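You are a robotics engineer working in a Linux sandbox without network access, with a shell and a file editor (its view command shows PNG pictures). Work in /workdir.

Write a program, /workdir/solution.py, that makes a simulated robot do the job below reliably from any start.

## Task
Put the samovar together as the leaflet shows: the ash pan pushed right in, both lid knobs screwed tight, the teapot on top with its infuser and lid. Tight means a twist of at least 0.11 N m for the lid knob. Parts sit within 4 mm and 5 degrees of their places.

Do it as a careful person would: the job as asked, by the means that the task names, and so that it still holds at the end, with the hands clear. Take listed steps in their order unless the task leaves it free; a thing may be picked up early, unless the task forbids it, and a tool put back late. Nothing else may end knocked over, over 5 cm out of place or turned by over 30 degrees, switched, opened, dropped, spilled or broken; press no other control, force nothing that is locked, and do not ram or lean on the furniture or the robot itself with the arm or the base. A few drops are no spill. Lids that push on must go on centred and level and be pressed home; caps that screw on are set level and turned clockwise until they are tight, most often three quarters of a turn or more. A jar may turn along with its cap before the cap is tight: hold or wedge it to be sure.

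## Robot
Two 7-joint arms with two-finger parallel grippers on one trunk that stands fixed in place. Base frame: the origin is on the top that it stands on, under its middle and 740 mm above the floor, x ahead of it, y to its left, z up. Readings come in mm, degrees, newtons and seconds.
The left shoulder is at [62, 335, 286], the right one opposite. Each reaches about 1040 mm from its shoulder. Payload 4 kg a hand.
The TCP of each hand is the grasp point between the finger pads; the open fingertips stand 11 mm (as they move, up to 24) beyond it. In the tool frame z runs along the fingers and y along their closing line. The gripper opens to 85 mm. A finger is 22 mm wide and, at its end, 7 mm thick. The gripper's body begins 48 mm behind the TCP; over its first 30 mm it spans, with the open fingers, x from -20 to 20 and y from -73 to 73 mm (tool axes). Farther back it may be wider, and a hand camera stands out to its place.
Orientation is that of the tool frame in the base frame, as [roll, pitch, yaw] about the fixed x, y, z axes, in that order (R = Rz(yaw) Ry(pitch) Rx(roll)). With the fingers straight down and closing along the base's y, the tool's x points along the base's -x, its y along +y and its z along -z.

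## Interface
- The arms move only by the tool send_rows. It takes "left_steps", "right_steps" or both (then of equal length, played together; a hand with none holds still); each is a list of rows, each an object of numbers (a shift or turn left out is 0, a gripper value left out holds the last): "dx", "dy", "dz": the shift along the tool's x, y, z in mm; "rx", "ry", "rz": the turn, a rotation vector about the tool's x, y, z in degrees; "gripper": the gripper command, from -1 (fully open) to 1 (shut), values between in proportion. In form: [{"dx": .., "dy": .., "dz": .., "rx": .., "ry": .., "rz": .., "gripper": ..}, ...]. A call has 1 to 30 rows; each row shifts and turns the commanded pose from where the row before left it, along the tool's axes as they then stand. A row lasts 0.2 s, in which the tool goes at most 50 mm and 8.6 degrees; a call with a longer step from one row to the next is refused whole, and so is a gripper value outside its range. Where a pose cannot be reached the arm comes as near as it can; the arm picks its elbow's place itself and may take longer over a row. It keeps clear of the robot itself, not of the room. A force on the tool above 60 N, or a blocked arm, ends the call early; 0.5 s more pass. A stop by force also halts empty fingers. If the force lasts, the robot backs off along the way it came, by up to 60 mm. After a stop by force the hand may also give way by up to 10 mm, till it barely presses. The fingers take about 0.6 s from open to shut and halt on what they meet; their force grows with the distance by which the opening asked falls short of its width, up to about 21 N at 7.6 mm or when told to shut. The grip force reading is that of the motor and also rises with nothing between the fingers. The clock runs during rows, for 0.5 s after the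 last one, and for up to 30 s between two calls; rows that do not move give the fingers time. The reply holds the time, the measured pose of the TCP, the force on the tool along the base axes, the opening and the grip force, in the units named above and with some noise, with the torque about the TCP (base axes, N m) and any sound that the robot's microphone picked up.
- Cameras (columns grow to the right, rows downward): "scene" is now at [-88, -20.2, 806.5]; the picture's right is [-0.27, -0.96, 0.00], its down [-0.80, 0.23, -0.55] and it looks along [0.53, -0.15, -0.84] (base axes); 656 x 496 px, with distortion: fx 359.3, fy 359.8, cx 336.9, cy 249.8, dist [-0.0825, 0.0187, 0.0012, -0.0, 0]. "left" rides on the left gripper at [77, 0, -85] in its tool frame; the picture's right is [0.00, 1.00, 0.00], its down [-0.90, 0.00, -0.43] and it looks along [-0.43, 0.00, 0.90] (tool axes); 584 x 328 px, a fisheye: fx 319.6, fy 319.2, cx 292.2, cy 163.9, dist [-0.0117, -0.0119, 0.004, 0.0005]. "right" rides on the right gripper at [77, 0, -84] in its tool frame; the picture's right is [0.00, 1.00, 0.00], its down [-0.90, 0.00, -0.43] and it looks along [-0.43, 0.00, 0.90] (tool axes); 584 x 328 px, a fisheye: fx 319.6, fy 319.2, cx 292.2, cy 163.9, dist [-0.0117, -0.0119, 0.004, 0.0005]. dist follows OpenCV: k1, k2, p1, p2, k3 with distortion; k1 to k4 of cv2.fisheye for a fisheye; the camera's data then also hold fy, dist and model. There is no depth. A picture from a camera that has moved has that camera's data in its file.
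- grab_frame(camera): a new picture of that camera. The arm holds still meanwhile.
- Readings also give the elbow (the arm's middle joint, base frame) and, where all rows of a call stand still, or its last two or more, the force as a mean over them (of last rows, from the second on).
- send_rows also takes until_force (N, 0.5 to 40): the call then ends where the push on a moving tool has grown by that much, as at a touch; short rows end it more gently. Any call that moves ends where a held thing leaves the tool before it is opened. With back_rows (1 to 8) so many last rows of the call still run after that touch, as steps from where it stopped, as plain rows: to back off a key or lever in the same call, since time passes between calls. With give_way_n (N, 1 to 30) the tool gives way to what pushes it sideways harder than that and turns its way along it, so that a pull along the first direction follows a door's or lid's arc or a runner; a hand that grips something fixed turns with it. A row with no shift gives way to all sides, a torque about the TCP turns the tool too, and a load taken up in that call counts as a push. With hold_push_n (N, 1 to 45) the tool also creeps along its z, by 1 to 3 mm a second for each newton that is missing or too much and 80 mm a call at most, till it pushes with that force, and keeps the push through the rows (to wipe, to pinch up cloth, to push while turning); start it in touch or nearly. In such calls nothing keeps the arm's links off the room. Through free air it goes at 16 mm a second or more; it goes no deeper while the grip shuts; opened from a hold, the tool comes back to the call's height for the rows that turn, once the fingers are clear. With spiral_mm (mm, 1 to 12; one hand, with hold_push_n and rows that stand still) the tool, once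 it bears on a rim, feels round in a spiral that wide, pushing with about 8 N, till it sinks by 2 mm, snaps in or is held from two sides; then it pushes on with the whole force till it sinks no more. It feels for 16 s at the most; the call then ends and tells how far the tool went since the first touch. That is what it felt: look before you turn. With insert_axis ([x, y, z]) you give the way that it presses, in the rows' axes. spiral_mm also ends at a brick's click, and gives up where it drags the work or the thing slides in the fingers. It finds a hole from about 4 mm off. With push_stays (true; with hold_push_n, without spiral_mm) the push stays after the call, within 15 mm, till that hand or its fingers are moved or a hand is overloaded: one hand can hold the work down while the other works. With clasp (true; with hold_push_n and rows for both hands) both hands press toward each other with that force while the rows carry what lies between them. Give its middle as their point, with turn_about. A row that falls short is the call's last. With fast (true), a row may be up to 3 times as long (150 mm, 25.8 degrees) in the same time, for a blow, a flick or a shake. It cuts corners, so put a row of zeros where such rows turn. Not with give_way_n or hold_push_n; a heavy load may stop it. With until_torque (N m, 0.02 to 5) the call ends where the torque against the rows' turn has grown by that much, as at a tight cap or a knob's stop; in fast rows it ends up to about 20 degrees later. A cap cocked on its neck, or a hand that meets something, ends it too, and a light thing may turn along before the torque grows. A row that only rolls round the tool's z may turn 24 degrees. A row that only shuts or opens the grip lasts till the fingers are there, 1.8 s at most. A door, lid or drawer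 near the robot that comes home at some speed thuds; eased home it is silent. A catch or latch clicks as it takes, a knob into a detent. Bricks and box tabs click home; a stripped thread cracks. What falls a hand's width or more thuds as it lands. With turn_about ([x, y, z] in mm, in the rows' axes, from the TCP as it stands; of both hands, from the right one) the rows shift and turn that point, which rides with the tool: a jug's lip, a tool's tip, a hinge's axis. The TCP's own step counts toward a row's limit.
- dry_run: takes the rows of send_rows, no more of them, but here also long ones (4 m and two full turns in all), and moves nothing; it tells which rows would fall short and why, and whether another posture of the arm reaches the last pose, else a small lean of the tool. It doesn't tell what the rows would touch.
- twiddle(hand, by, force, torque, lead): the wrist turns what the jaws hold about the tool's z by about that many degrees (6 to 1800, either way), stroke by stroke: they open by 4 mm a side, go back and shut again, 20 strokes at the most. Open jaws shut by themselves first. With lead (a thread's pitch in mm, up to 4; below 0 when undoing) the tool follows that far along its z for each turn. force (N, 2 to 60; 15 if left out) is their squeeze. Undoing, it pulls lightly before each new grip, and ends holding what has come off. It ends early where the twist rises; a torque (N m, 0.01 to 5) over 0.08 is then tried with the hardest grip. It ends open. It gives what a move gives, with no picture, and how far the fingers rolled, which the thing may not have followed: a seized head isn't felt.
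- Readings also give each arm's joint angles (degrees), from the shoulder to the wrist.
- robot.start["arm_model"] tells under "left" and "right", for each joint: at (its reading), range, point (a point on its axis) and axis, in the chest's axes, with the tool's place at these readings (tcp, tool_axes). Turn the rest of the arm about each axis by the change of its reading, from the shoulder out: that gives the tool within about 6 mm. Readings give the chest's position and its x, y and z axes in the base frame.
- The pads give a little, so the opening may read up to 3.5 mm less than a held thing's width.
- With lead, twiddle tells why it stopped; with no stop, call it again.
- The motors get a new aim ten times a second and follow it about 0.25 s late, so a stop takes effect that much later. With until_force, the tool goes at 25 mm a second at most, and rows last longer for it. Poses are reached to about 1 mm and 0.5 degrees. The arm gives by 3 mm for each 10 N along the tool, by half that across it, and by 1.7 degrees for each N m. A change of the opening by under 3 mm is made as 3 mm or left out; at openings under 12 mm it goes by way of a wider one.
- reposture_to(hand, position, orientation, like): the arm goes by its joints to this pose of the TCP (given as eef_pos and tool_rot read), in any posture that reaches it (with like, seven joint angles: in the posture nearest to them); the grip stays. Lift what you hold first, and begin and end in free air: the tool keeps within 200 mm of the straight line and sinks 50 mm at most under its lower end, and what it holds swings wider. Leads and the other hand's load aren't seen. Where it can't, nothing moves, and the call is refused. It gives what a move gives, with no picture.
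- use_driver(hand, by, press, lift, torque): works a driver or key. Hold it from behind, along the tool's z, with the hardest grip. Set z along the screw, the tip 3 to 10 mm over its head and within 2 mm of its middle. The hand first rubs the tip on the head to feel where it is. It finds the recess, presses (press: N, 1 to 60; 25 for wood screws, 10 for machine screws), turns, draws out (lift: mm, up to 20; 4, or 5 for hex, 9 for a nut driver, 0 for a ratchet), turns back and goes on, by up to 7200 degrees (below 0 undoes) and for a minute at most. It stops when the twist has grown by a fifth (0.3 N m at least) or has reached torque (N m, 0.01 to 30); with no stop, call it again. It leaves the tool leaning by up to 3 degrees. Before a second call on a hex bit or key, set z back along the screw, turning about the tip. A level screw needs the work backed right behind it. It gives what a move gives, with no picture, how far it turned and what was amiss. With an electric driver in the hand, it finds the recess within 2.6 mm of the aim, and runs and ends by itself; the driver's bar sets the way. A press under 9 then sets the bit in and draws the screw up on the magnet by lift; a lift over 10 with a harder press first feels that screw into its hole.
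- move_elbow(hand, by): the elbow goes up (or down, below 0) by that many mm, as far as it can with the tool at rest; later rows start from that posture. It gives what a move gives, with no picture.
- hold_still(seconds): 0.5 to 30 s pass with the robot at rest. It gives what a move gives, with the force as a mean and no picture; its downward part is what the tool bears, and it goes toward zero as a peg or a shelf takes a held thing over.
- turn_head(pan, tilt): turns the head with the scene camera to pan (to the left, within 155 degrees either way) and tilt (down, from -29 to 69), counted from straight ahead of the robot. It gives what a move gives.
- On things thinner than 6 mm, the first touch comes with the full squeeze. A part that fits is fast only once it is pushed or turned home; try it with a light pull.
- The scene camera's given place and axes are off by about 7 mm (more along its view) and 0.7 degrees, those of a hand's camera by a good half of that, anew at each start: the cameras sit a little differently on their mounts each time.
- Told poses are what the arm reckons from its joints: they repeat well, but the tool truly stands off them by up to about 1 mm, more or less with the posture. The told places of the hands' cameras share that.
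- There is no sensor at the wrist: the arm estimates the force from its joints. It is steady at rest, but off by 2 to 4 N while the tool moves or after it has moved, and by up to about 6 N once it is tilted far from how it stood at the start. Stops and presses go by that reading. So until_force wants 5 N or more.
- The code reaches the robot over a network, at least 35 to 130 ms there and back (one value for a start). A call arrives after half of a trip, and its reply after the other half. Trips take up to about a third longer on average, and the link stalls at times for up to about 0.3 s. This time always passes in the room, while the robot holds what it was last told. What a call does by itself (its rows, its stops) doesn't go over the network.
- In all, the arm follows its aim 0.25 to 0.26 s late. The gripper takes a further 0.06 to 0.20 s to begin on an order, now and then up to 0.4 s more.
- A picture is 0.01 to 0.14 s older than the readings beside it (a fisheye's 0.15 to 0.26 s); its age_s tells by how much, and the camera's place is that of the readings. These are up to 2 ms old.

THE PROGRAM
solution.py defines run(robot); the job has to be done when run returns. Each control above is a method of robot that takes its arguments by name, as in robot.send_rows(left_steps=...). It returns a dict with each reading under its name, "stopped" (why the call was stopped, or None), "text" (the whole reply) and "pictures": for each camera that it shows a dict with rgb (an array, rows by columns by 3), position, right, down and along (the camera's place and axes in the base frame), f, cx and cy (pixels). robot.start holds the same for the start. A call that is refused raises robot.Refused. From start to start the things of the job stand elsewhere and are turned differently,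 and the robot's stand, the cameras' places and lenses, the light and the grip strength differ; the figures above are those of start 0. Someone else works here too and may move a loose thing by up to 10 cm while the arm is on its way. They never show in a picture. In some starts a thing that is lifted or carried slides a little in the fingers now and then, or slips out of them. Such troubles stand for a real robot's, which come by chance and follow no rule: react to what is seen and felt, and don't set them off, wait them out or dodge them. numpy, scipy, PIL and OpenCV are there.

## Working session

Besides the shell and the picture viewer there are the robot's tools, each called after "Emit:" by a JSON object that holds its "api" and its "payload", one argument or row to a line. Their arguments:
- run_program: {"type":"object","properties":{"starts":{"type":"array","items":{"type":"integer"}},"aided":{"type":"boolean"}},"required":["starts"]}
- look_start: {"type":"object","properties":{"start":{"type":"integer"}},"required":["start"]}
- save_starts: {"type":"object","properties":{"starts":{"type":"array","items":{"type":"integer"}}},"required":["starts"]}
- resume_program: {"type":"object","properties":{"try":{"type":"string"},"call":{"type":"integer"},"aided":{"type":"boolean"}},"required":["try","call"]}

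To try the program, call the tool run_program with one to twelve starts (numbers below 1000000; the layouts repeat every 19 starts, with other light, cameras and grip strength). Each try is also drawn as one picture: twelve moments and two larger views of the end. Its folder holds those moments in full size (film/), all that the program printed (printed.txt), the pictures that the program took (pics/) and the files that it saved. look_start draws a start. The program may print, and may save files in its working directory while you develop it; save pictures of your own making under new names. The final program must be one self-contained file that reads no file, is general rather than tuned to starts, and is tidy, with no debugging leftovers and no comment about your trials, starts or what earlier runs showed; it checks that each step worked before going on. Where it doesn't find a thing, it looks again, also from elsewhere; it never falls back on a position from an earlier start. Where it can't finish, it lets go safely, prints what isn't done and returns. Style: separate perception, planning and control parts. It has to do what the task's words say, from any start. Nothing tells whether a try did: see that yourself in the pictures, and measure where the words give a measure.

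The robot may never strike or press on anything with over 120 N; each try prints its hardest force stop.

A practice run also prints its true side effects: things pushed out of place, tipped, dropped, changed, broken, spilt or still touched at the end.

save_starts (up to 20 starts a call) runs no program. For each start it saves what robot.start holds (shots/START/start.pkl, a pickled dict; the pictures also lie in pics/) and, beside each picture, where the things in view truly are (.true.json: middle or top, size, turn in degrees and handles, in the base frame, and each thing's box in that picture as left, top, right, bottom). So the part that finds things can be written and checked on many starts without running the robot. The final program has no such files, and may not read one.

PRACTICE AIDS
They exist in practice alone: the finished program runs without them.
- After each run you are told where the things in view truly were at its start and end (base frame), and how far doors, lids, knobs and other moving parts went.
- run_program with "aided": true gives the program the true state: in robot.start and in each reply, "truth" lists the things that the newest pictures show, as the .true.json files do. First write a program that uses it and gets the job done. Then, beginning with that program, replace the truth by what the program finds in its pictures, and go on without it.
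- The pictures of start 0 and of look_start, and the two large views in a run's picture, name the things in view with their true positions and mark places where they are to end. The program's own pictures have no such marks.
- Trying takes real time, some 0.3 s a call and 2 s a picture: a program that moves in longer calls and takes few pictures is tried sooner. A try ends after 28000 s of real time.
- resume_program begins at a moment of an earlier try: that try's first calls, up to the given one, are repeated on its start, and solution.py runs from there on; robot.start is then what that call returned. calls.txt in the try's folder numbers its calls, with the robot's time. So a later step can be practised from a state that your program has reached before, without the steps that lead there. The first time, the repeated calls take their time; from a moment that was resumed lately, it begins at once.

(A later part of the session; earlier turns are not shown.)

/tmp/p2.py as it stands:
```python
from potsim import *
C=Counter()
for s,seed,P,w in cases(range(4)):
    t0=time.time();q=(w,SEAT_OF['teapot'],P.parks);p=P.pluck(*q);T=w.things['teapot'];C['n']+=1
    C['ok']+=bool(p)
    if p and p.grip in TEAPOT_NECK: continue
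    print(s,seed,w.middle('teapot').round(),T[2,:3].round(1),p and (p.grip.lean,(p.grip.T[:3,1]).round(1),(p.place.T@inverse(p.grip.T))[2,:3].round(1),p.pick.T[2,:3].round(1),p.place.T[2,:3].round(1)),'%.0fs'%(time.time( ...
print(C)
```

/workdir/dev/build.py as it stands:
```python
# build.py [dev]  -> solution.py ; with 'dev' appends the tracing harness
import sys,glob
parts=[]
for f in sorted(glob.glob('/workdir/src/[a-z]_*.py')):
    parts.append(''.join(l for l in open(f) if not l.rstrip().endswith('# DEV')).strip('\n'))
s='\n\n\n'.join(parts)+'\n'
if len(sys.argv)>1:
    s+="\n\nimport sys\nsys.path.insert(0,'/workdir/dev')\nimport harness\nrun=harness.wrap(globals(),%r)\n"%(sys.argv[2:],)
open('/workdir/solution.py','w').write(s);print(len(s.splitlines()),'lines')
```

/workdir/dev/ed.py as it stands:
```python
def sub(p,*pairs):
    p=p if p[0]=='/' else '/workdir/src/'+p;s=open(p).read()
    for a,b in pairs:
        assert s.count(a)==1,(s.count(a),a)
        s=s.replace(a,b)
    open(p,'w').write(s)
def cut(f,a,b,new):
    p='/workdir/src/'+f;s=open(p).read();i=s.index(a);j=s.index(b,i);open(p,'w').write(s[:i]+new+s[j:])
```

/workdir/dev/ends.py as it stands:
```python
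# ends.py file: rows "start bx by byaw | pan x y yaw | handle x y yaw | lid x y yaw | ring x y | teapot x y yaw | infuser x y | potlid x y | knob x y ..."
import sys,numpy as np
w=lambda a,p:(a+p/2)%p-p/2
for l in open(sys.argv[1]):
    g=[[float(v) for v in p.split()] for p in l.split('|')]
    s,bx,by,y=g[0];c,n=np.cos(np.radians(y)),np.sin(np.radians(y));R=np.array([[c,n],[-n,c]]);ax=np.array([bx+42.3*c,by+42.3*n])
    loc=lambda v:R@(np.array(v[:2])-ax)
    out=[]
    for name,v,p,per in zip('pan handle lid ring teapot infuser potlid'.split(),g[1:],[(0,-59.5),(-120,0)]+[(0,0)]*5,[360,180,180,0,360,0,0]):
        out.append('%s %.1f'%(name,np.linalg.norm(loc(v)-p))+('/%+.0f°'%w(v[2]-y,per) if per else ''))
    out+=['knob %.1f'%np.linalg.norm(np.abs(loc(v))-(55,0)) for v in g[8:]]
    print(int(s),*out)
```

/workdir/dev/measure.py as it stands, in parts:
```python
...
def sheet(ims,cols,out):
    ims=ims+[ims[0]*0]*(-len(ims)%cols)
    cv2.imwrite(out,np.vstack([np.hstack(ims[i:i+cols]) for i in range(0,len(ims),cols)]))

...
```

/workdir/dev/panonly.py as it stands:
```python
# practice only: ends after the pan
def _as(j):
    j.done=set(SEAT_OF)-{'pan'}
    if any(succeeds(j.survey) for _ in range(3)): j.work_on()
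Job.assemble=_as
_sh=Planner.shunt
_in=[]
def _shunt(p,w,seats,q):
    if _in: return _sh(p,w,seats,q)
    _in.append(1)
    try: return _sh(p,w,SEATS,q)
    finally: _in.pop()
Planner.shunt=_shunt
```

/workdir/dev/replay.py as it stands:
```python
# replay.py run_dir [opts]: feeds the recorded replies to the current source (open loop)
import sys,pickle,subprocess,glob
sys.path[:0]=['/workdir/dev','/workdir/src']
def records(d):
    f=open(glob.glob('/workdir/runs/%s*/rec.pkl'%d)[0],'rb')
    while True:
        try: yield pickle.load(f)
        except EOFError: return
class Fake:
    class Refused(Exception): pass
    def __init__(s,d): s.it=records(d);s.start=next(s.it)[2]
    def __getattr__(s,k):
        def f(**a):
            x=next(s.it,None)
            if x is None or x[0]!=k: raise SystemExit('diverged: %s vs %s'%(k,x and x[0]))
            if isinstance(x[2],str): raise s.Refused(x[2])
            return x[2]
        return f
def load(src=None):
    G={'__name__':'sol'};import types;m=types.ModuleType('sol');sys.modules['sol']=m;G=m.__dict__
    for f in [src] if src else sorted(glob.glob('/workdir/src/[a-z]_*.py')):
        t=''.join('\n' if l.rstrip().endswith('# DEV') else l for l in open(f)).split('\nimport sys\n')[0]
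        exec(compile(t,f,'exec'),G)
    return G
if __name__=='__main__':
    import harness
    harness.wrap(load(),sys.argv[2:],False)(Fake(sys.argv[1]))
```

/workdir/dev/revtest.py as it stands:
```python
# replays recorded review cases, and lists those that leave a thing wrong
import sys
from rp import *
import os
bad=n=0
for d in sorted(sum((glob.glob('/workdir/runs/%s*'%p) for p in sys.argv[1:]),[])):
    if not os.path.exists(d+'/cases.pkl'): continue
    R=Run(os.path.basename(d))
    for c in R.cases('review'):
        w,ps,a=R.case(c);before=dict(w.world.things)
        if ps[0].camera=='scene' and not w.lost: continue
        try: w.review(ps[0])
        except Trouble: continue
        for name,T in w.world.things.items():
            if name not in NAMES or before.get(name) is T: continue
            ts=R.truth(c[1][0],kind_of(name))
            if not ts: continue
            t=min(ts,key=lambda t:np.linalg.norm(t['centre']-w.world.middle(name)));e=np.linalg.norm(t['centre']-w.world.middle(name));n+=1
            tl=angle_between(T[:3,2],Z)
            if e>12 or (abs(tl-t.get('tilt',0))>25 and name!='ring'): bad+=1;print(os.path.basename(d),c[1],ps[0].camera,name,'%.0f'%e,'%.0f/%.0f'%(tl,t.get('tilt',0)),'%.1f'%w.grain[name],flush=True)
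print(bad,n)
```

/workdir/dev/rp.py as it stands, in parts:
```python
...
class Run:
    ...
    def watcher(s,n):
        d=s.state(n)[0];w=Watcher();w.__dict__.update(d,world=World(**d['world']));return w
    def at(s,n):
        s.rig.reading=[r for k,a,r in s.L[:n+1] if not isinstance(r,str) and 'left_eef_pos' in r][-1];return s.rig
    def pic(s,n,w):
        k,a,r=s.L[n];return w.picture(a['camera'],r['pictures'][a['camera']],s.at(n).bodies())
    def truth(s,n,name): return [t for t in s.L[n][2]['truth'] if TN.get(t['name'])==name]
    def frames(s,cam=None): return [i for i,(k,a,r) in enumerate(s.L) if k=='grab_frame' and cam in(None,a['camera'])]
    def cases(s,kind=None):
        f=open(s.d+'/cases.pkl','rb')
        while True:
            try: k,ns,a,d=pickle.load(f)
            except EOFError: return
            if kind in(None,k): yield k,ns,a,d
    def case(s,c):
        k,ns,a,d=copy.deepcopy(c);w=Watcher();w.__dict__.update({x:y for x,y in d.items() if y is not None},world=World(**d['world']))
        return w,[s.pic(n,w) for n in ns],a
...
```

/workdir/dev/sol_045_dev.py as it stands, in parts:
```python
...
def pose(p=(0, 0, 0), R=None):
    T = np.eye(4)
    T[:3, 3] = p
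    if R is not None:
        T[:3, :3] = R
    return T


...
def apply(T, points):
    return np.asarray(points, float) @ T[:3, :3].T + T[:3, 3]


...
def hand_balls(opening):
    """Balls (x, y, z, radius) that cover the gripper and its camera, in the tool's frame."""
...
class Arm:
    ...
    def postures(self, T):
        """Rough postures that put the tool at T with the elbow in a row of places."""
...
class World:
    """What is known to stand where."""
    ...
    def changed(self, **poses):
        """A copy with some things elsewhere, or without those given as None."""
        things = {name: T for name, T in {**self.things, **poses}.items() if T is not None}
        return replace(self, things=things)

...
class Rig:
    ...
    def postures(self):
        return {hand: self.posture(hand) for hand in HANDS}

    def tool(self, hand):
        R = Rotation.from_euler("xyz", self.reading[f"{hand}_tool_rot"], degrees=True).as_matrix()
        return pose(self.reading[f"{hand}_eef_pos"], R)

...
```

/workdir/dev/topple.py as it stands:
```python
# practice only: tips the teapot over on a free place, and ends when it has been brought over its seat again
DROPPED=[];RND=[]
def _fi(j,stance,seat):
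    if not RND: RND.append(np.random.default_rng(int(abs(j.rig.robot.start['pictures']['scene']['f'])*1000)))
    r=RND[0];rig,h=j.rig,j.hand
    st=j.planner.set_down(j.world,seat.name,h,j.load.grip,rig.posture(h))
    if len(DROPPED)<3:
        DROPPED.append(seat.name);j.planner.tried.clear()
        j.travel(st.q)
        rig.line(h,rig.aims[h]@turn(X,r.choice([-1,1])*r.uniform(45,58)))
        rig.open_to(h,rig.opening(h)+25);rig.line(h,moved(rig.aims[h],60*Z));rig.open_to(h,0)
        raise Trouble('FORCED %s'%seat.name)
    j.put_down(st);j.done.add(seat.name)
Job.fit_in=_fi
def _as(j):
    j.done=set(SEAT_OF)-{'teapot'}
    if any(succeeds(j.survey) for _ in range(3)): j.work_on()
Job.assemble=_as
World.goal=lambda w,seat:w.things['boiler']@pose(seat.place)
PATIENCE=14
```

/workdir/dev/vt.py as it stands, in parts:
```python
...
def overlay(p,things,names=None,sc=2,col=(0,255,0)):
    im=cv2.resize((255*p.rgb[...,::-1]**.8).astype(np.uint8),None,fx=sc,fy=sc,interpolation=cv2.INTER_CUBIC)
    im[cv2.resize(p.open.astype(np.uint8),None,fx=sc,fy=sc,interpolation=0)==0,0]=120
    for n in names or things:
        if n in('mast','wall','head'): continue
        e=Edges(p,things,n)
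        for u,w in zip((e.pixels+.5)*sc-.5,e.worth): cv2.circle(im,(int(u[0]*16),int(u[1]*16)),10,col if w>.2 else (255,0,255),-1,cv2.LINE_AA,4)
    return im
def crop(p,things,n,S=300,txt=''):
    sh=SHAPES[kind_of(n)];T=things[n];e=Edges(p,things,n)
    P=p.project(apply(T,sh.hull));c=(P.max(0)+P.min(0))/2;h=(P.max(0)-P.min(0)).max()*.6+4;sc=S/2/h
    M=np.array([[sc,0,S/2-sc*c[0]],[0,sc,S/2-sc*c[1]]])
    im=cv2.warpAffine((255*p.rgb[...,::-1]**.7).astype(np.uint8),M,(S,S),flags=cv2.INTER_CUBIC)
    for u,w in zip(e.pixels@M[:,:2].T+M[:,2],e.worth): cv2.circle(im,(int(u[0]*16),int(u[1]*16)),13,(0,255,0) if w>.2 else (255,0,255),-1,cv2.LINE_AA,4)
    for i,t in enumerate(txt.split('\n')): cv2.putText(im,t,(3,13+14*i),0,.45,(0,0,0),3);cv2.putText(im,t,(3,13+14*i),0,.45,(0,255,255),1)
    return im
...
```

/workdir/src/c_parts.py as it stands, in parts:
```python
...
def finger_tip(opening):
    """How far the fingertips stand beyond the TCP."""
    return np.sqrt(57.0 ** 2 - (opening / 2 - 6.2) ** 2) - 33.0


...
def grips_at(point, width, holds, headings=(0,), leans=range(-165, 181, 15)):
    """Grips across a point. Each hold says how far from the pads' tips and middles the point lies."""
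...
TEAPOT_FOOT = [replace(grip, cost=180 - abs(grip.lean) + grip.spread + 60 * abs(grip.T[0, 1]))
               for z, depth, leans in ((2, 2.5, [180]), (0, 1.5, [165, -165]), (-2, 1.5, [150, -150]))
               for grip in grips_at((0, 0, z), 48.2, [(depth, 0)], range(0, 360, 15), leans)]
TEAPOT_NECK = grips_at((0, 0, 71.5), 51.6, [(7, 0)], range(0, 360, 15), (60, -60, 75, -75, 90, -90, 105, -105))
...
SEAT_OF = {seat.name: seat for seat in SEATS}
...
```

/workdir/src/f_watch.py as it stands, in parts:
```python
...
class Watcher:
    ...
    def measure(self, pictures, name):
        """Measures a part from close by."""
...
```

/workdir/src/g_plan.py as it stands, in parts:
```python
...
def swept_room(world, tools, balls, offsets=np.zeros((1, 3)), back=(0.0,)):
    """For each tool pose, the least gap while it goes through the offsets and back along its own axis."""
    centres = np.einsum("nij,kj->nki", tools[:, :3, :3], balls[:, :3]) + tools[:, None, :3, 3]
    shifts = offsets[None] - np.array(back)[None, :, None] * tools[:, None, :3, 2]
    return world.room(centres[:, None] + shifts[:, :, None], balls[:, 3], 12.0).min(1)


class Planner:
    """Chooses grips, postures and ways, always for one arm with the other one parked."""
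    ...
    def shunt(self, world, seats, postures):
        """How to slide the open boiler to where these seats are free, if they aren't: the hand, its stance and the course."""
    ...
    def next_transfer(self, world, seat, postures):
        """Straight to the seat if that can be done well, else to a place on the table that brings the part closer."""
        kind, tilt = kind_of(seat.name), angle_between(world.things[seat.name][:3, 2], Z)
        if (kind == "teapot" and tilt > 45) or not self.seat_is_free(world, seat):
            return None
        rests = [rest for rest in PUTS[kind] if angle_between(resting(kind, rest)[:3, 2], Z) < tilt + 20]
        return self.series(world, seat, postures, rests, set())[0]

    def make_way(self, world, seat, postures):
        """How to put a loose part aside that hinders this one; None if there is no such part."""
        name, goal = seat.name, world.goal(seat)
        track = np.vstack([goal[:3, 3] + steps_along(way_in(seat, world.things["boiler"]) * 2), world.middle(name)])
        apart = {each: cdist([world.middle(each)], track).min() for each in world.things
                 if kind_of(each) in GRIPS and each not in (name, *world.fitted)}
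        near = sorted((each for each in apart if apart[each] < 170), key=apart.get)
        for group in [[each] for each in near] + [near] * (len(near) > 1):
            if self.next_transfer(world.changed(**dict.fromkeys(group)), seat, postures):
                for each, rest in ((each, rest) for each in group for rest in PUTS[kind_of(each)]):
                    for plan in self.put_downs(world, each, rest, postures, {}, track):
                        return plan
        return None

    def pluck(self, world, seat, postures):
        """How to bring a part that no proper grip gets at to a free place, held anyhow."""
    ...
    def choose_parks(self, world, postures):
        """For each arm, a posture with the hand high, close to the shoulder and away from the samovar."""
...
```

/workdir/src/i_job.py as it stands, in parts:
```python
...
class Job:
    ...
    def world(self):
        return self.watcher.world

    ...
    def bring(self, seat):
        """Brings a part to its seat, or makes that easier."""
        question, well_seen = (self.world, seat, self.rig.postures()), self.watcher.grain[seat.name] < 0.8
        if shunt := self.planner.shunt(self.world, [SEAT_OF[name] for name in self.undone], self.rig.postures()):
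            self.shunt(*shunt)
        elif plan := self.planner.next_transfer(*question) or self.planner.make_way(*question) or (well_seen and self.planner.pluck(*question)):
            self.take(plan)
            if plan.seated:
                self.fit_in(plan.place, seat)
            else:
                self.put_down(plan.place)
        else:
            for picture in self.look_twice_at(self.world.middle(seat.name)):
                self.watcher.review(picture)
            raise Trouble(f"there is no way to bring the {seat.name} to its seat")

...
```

```bash
cd /workdir && cat > /tmp/c.py <<'EOF'
from rp import *
ims=[]
for run,ns in ('049_start248',(63,84)),('049_start256',(60,129)):
  R=Run(run)
  for c in R.cases('measure'):
    if c[1][-1] not in ns: continue
    w,ps,a=R.case(c);w.measure(ps,'teapot')
    for p in ps: ims.append(crop(p,w.world.things,'teapot',340,'%s %s'%(run[-3:],c[1])))
    n=c[1][-1];print(run,[(k,r.get('left_opening'),r.get('right_opening')) for k,a,r in R.L[n+1:n+5]],apply(inverse(w.world.things['teapot']),apply(R.at(n+2).tool(ps[0].camera),(0,0,finger_tip(48.2)))))
sheet(ims,4)
EOF
dev/py /tmp/c.py
```

```text
049_start248 [('send_rows', 62.4, 0.0), ('send_rows', 62.4, 0.0), ('send_rows', 0.0, 0.0), ('send_rows', 62.4, 0.0)] [ 0.1  -0.16  1.64]
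049_start248 [('send_rows', 62.4, 0.0), ('send_rows', 62.4, 0.0), ('send_rows', 0.0, 0.0), ('send_rows', 62.4, 0.0)] [0.81 0.24 2.1 ]
049_start256 [('send_rows', 62.4, 85.1), ('send_rows', 62.4, 85.1), ('send_rows', 45.9, 85.1), ('send_rows', 45.9, 85.1)] [ 0.01 -0.11  4.65]
049_start256 [('send_rows', 0.0, 62.4), ('send_rows', 0.0, 62.4), ('send_rows', 0.0, 0.0), ('send_rows', 0.0, 62.7)] [-0.15  0.61  2.1 ]
```

View /tmp/m.png

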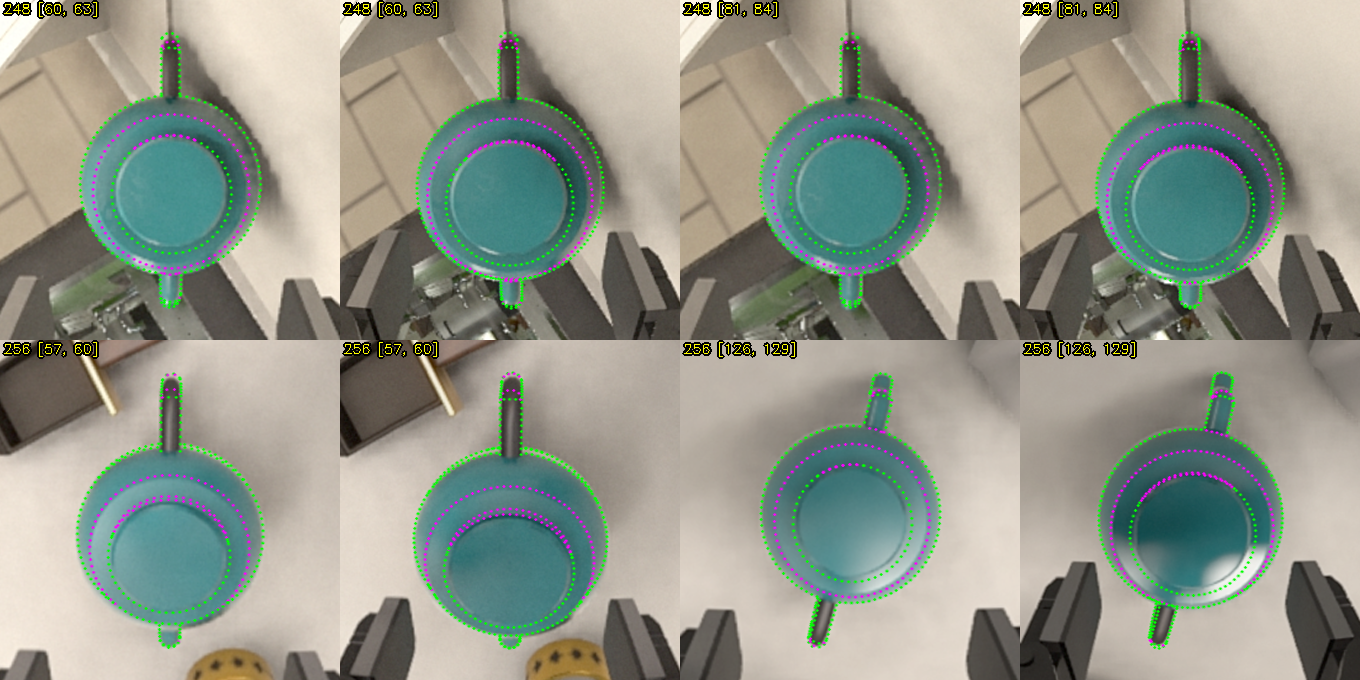

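```bash
cd /workdir && cat > /tmp/c.py <<'EOF'
from rp import *
w=World({'teapot':pose((400,0,300))},Run('049_start248').watcher(60).world.table)
for lean in 180,170,165,160,150:
  for z in 0,1,2,3:
    G=grips_at((0,0,z),48.2,[(1.5,0)],(0,45,90),[lean])[::2]
    print(lean,z,[round(float(swept_room(w,(w.things['teapot']@g.T)[None],hand_balls(g.spread))[0]),1) for g in G])
EOF
dev/py /tmp/c.py
```

```text
180 0 [6.7, 6.7, 6.7]
180 1 [5.7, 5.7, 5.7]
180 2 [4.7, 4.7, 4.7]
180 3 [3.7, 3.7, 3.7]
170 0 [5.0, 5.0, 5.0]
170 1 [4.0, 4.0, 4.0]
170 2 [3.0, 3.0, 3.0]
170 3 [2.0, 2.0, 2.0]
165 0 [4.0, 4.0, 4.0]
165 1 [3.1, 3.1, 3.1]
165 2 [2.1, 2.1, 2.1]
165 3 [1.2, 1.2, 1.2]
160 0 [3.1, 3.1, 3.1]
160 1 [2.2, 2.2, 2.2]
160 2 [1.2, 1.2, 1.2]
160 3 [0.5, 0.5, 0.5]
150 0 [1.4, 1.4, 1.4]
150 1 [0.5, 0.5, 0.5]
150 2 [-0.0, -0.0, -0.0]
150 3 [-0.5, -0.5, -0.5]
```

```bash
cd /workdir && cat > /tmp/e.py <<'EOF'
from ed import *
sub('c_parts.py',('''               for z, depth, leans in ((2, 2.5, [180]), (0, 1.5, [165, -165]), (-2, 1.5, [150, -150]))
               for grip in grips_at((0, 0, z), 48.2,''','''               for depth, leans in ((2.5, [180]), (2, [170, -170]), (1, [160, -160]), (-0.5, [150, -150]))
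               for grip in grips_at((0, 0, 2), 48.2,'''))
EOF
dev/py /tmp/e.py && timeout 550 dev/py /tmp/p2.py | cut -c1-60; python3 dev/build.py dev /workdir/dev/topple.py
```

```text
0 2 [ 584. -164.   39.] [ 0.3 -0.8 -0.5] (160, array([0.7, 0
1 0 [ 833. -140.   36.] [ 0.  0. -1.] (160, array([0.9, 0.5,
1 1 [725. -73.  40.] [-0.5 -0.8 -0.2] (150, array([ 0.5, -0.
1 2 [819. -39.  36.] [ 0.  0. -1.] (-150, array([0., 1., 0.]
2 2 [480. 344.  36.] [ 0.  0. -1.] (180, array([0., 1., 0.])
3 0 [602. 537.  36.] [ 0.  0. -1.] (180, array([0., 1., 0.])
4 1 [528. 411.  36.] [ 0.  0. -1.] (180, array([0., 1., 0.])
5 0 [ 549. -125.   39.] [ 0.3 -0.8 -0.5] (170, array([-0., -
5 1 [ 910. -210.   40.] [ 0.   1.  -0.2] (-160, array([0.5, 
5 2 [454. 108.  36.] [ 0.  0. -1.] (180, array([-0., -1.,  0
6 1 [415. 348.  39.] [ 0.3 -0.8 -0.5] (180, array([0., 1., 0
6 3 [400. 352.  40.] [ 0.  -1.  -0.2] (-150, array([-0.7,  0
7 2 [597. 357.  40.] [-0.5  0.8 -0.2] (150, array([-1.,  0.,
7 3 [458. 238.  39.] [ 0.3  0.8 -0.5] (-150, array([ 1. , -0
8 2 [499.  93.  36.] [ 0.  0. -1.] (180, array([0., 1., 0.])
9 2 [632. 222.  36.] [ 0.  0. -1.] (180, array([0., 1., 0.])
9 3 [844. 325.  36.] [ 0.  0. -1.] (160, array([ 0.7, -0.7, 
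10 1 [536. 299.  36.] [ 0.  0. -1.] (180, array([-0., -1.,  
12 1 [523. 394.  36.] [ 0.  0. -1.] (180, array([0., 1., 0.]
15 0 [471. 266.  39.] [ 0.3 -0.8 -0.5] (-150, array([-1. ,  
15 2 [421. 302.  36.] [ 0.  0. -1.] (180, array([-0., -1.,  
16 1 [593. 416.  36.] [ 0.  0. -1.] (180, array([-0., -1.,  
17 0 [474. 394.  39.] [ 0.3 -0.8 -0.5] (150, array([0.7, 0.7
17 1 [465. 383.  36.] [ 0.  0. -1.] (180, array([-0., -1.,  
17 2 [570. 497.  36.] [ 0.  0. -1.] (180, array([0., 1., 0.]
17 3 [673. 564.  36.] [ 0.  0. -1.] (180, array([-0., -1.,  
18 2 [540. 476.  36.] [ 0.  0. -1.] (180, array([-0., -1.,  
Counter({'n': 76, 'ok': 76})
2951 lines
```

Emit:
{"api": "run_program", "payload": {
  "starts": [248,257],
  "aided": true
}}

```text
start 248: the program ran to its end; ended at 480 s after 224 calls; force stops 0; side effects: none; picture: runs/052_start248/film.png
truly, at the start (base frame, mm): samovar boiler middle [505.0, -115.0, 90.0], turned -90.0 degrees; ash pan middle [588.0, -300.0, 14.0], turned 2.0 degrees; tap handle middle [357.0, -365.0, 24.0], turned -137.0 degrees; charcoal insert middle [89.0, -217.0, 51.0], turned 123.0 degrees; boiler lid middle [222.0, -46.0, 16.0], turned -29.0 degrees; teapot ring middle [644.0, 61.0, 16.0], turned 14.0 degrees; enamel teapot middle [840.0, -120.0, 36.0], turned -168.0 degrees; tea infuser middle [644.0, -115.0, 26.0], turned 94.0 degrees; teapot lid middle [784.0, -283.0, 16.0], turned 149.0 degrees; lid knob middle [182.0, -349.0, 11.0], turned -71.0 degrees; lid knob middle [257.0, -255.0, 11.0], turned -99.0 degrees; samovar leaflet middle [751.0, 266.0, 133.0], turned 4.0 degrees; small parts block middle [269.0, -205.0, 15.0], turned 21.0 degrees
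truly, at the end (base frame, mm): samovar boiler middle [505.0, -115.0, 90.0], turned -90.0 degrees; ash pan middle [588.0, -300.0, 14.0], turned 2.0 degrees; tap handle middle [357.0, -365.0, 24.0], turned -137.0 degrees; charcoal insert middle [89.0, -217.0, 51.0], turned 123.0 degrees; boiler lid middle [222.0, -46.0, 16.0], turned -29.0 degrees; teapot ring middle [644.0, 61.0, 16.0], turned 14.0 degrees; enamel teapot middle [351.0, 175.0, 36.0], turned -30.0 degrees; tea infuser middle [644.0, -115.0, 26.0], turned 94.0 degrees; teapot lid middle [784.0, -283.0, 16.0], turned 149.0 degrees; lid knob middle [182.0, -349.0, 11.0], turned -71.0 degrees; lid knob middle [257.0, -255.0, 11.0], turned -99.0 degrees
44 FORCED teapot
54 there is no way to bring the teapot to its seat
62 the teapot lies otherwise than planned
87 the teapot is not where it was
96 there is no way to bring the teapot to its seat
145 FORCED teapot
163 FORCED teapot
174 there is no way to bring the teapot to its seat
224 The samovar is assembled.
224 END real 682 s

start 257: the program ran to its end; ended at 258 s after 111 calls; force stops 0; side effects: none; picture: runs/052_start257/film.png
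truly, at the start (base frame, mm): samovar boiler middle [388.0, 167.0, 90.0], turned 55.0 degrees; ash pan middle [636.0, 157.0, 14.0], turned 23.0 degrees; tap handle middle [536.0, 97.0, 24.0], turned -161.0 degrees; charcoal insert middle [255.0, 53.0, 51.0], turned -17.0 degrees; boiler lid middle [115.0, -106.0, 16.0], turned -152.0 degrees; teapot ring middle [537.0, 321.0, 16.0], turned -83.0 degrees; enamel teapot middle [635.0, 601.0, 36.0], turned 62.0 degrees; tea infuser middle [642.0, 443.0, 26.0], turned 79.0 degrees; teapot lid middle [792.0, 409.0, 16.0], turned -57.0 degrees; lid knob middle [426.0, -138.0, 11.0], turned -76.0 degrees; lid knob middle [476.0, -75.0, 11.0], turned -92.0 degrees; samovar leaflet middle [366.0, 616.0, 133.0], turned 58.0 degrees; small parts block middle [388.0, -103.0, 15.0], turned 49.0 degrees
truly, at the end (base frame, mm): samovar boiler middle [388.0, 167.0, 90.0], turned 55.0 degrees; ash pan middle [636.0, 157.0, 14.0], turned 23.0 degrees; tap handle middle [536.0, 97.0, 24.0], turned -161.0 degrees; charcoal insert middle [255.0, 53.0, 51.0], turned -17.0 degrees; boiler lid middle [115.0, -106.0, 16.0], turned -152.0 degrees; teapot ring middle [537.0, 321.0, 16.0], turned -83.0 degrees; enamel teapot middle [614.0, 422.0, 38.0], turned 38.0 degrees; tea infuser middle [681.0, 417.0, 26.0], turned 108.0 degrees; teapot lid middle [792.0, 409.0, 16.0], turned -57.0 degrees; lid knob middle [426.0, -138.0, 11.0], turned -76.0 degrees; lid knob middle [476.0, -75.0, 11.0], turned -92.0 degrees; samovar leaflet middle [366.0, 616.0, 133.0], turned 58.0 degrees
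44 FORCED teapot
50 there is no way to bring the teapot to its seat
55 there is no way to bring the teapot to its seat
60 there is no way to bring the teapot to its seat
65 there is no way to bring the teapot to its seat
70 there is no way to bring the teapot to its seat
75 there is no way to bring the teapot to its seat
80 there is no way to bring the teapot to its seat
85 there is no way to bring the teapot to its seat
90 there is no way to bring the teapot to its seat
95 there is no way to bring the teapot to its seat
100 there is no way to bring the teapot to its seat
105 there is no way to bring the teapot to its seat
110 there is no way to bring the teapot to its seat
111 Not done: teapot
111 END real 295 s
```

```bash
cd /workdir && W=160 dev/log 052_start257 44 60 | grep -v "send \|repo "; cat > /tmp/c.py <<'EOF'
from rp import *
R=Run('052_start257');w=R.watcher(60);ns=[n for n in R.frames() if 50<=n<=60 and R.L[n][1]['camera']!='scene'][:2]
print(R.truth(ns[0],'teapot'),w.world.things['teapot'].round(2))
sheet([overlay(R.pic(n,w),w.world.things,sc=1) for n in ns],2)
EOF
dev/py /tmp/c.py
```

```text
[44 t120] Trouble: FORCED teapot
[44 t120] STATE teapot
[45 t120] review scene changed ['infuser 48', 'teapot 64'] missing []
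[45 t120] LOOK AT [614.47 424.13 39.47]
[50 t132] Trouble: there is no way to bring the teapot to its seat
[50 t132] STATE teapot
[51 t132] LOOK AT [613.05 422.27 39.25]
[55 t151] Trouble: there is no way to bring the teapot to its seat
[55 t151] STATE teapot
[56 t151] LOOK AT [613.07 421.93 39.25]
[60 t160] Trouble: there is no way to bring the teapot to its seat
[60 t160] STATE teapot
[{'name': 'enamel teapot', 'centre': [614.0, 422.0, 38.0], 'size': [146.0, 80.0, 72.0], 'yaw': 38.0, 'tilt': 100, 'foot_top_z': [-7.0, 84.0]}] [[  0.79   0.11   0.61 592.39]
 [  0.62  -0.16  -0.77 450.27]
 [  0.01   0.98  -0.19  45.96]
 [  0.     0.     0.     1.  ]]
```

View /tmp/m.png

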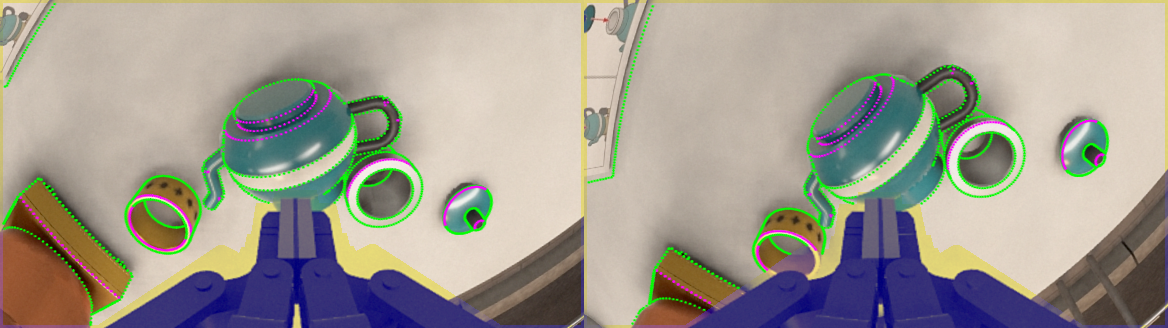

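```bash
cd /workdir && cat > /tmp/e.py <<'EOF'
from ed import *
sub('g_plan.py',('''    def make_way(self, world, seat, postures):
        """How to put a loose part aside that hinders this one; None if there is no such part."""''',
'''    def next_move(self, world, seat, postures, anyhow):
        """The transfer that gets a part on or clears the way for it: in a proper grip or else, if allowed, held anyhow."""
        for method in (self.next_transfer, self.pluck) if anyhow else (self.next_transfer,):
            if plan := method(world, seat, postures) or self.make_way(world, seat, postures, method):
                return plan
        return None

    def make_way(self, world, seat, postures, method):
        """How to put a loose part aside that keeps this method from finding a transfer; None if there is no such part."""'''),
('if self.next_transfer(world.changed(**dict.fromkeys(group)), seat, postures):','if method(world.changed(**dict.fromkeys(group)), seat, postures):'))
sub('i_job.py',('''        question, well_seen = (self.world, seat, self.rig.postures()), self.watcher.grain[seat.name] < 0.8
        if shunt := self.planner.shunt(self.world, [SEAT_OF[name] for name in self.undone], self.rig.postures()):''',
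'''        postures, well_seen = self.rig.postures(), self.watcher.grain[seat.name] < 0.8
        if shunt := self.planner.shunt(self.world, [SEAT_OF[name] for name in self.undone], postures):'''),
('self.planner.next_transfer(*question) or self.planner.make_way(*question) or (well_seen and self.planner.pluck(*question)):','self.planner.next_move(self.world, seat, postures, well_seen):'))
EOF
dev/py /tmp/e.py && grep -n "make_way\|pluck\|next_transfer" dev/harness.py; cat > /tmp/c.py <<'EOF'
from rp import *
R=Run('052_start257');w=R.watcher(60);q=R.at(60).postures()
P=Planner(R.rig.arms);P.choose_parks(w.world,q)
World.goal=lambda w,seat:w.things['boiler']@pose(seat.place)
t0=time.time();p=P.next_move(w.world,SEAT_OF['teapot'],q,True);print(p and (p.name,p.hand,p.grip.lean,p.place.T[:3,3]),time.time()-t0)
EOF
dev/py /tmp/c.py; cat dev/drops.py dev/drops2.py
```

```text
('infuser', 'left', -15, array([152.01, 121.52,  60.  ])) 1.0453639030456543
# practice only: lets go of each part once at a random place on its way
_travel=Job.travel;DROPPED=set();RND=[]
def _tr(j,q,hand=None):
    if not RND: RND.append(np.random.default_rng(int(abs(j.rig.robot.start['pictures']['scene']['f'])*1000)))
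    r=RND[0]
    if j.load and hand in (None,j.hand) and j.load.name not in DROPPED and (r.random()<(0.25 if j.load.name in('pan','handle','knob 1','knob 2') else 0.75) or DROPPED.add(j.load.name)):
        rig,h=j.rig,j.hand;world,balls=j.surroundings(h);path=j.planner.route(world,h,rig.posture(h),q,balls,rig.posture(other(h)))
        if path is not None:
            DROPPED.add(j.load.name);Q=np.vstack([rig.posture(h),path]);L=np.abs(np.diff(Q,axis=0)).max(1);s=r.random()*L.sum()
            for a,b,l in zip(Q,Q[1:],L):
                b=a+(b-a)*min(1,s/l)
                for wp in np.linspace(a,b,int(np.abs(b-a).max()/70)+2)[1:]: require(rig.swing_to(h,wp))
                s-=l
                if s<=0: break
            rig.open_to(h,rig.opening(h)+6);rig.open_to(h,0)
            raise Trouble('FORCED %s %s'%(j.load.name,rig.tool(h)[:3,3].round()))
    _travel(j,q,hand)
Job.travel=_tr
PATIENCE=11
# practice only: lets go of some parts once over the samovar, beside their seat; skips pan and handle
_lower=Job.lower_in;DROPPED=set();RND=[]
def _lo(j,T,seat):
    if not RND: RND.append(np.random.default_rng(int(abs(j.rig.robot.start['pictures']['scene']['f'])*1000)))
    r=RND[0];rig,h=j.rig,j.hand
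    if seat.name not in DROPPED:
        DROPPED.add(seat.name)
        if r.random()<dict(insert=.35,lid=.35).get(seat.name,.35 if seat.thread else .7):
            v=rotation(Z,360*r.random())@X*(18+47*r.random());c=j.world.things['boiler'][:3,3]
            require(rig.line(h,moved(rig.aims[h],(c+v-j.world.middle(seat.name))*(1,1,0)+8*Z)))
            rig.open_to(h,rig.opening(h)+6);rig.open_to(h,0)
            raise Trouble('FORCED %s %.0f'%(seat.name,np.linalg.norm(v)))
    _lower(j,T,seat)
Job.lower_in=_lo
def _as(j):
    j.done={'pan','handle'}
    if any(succeeds(j.survey) for _ in range(3)): j.work_on()
Job.assemble=_as
PATIENCE=8
```

```bash
cd /workdir && python3 dev/build.py dev; du -sh runs
```

```text
2958 lines
13G	runs
```

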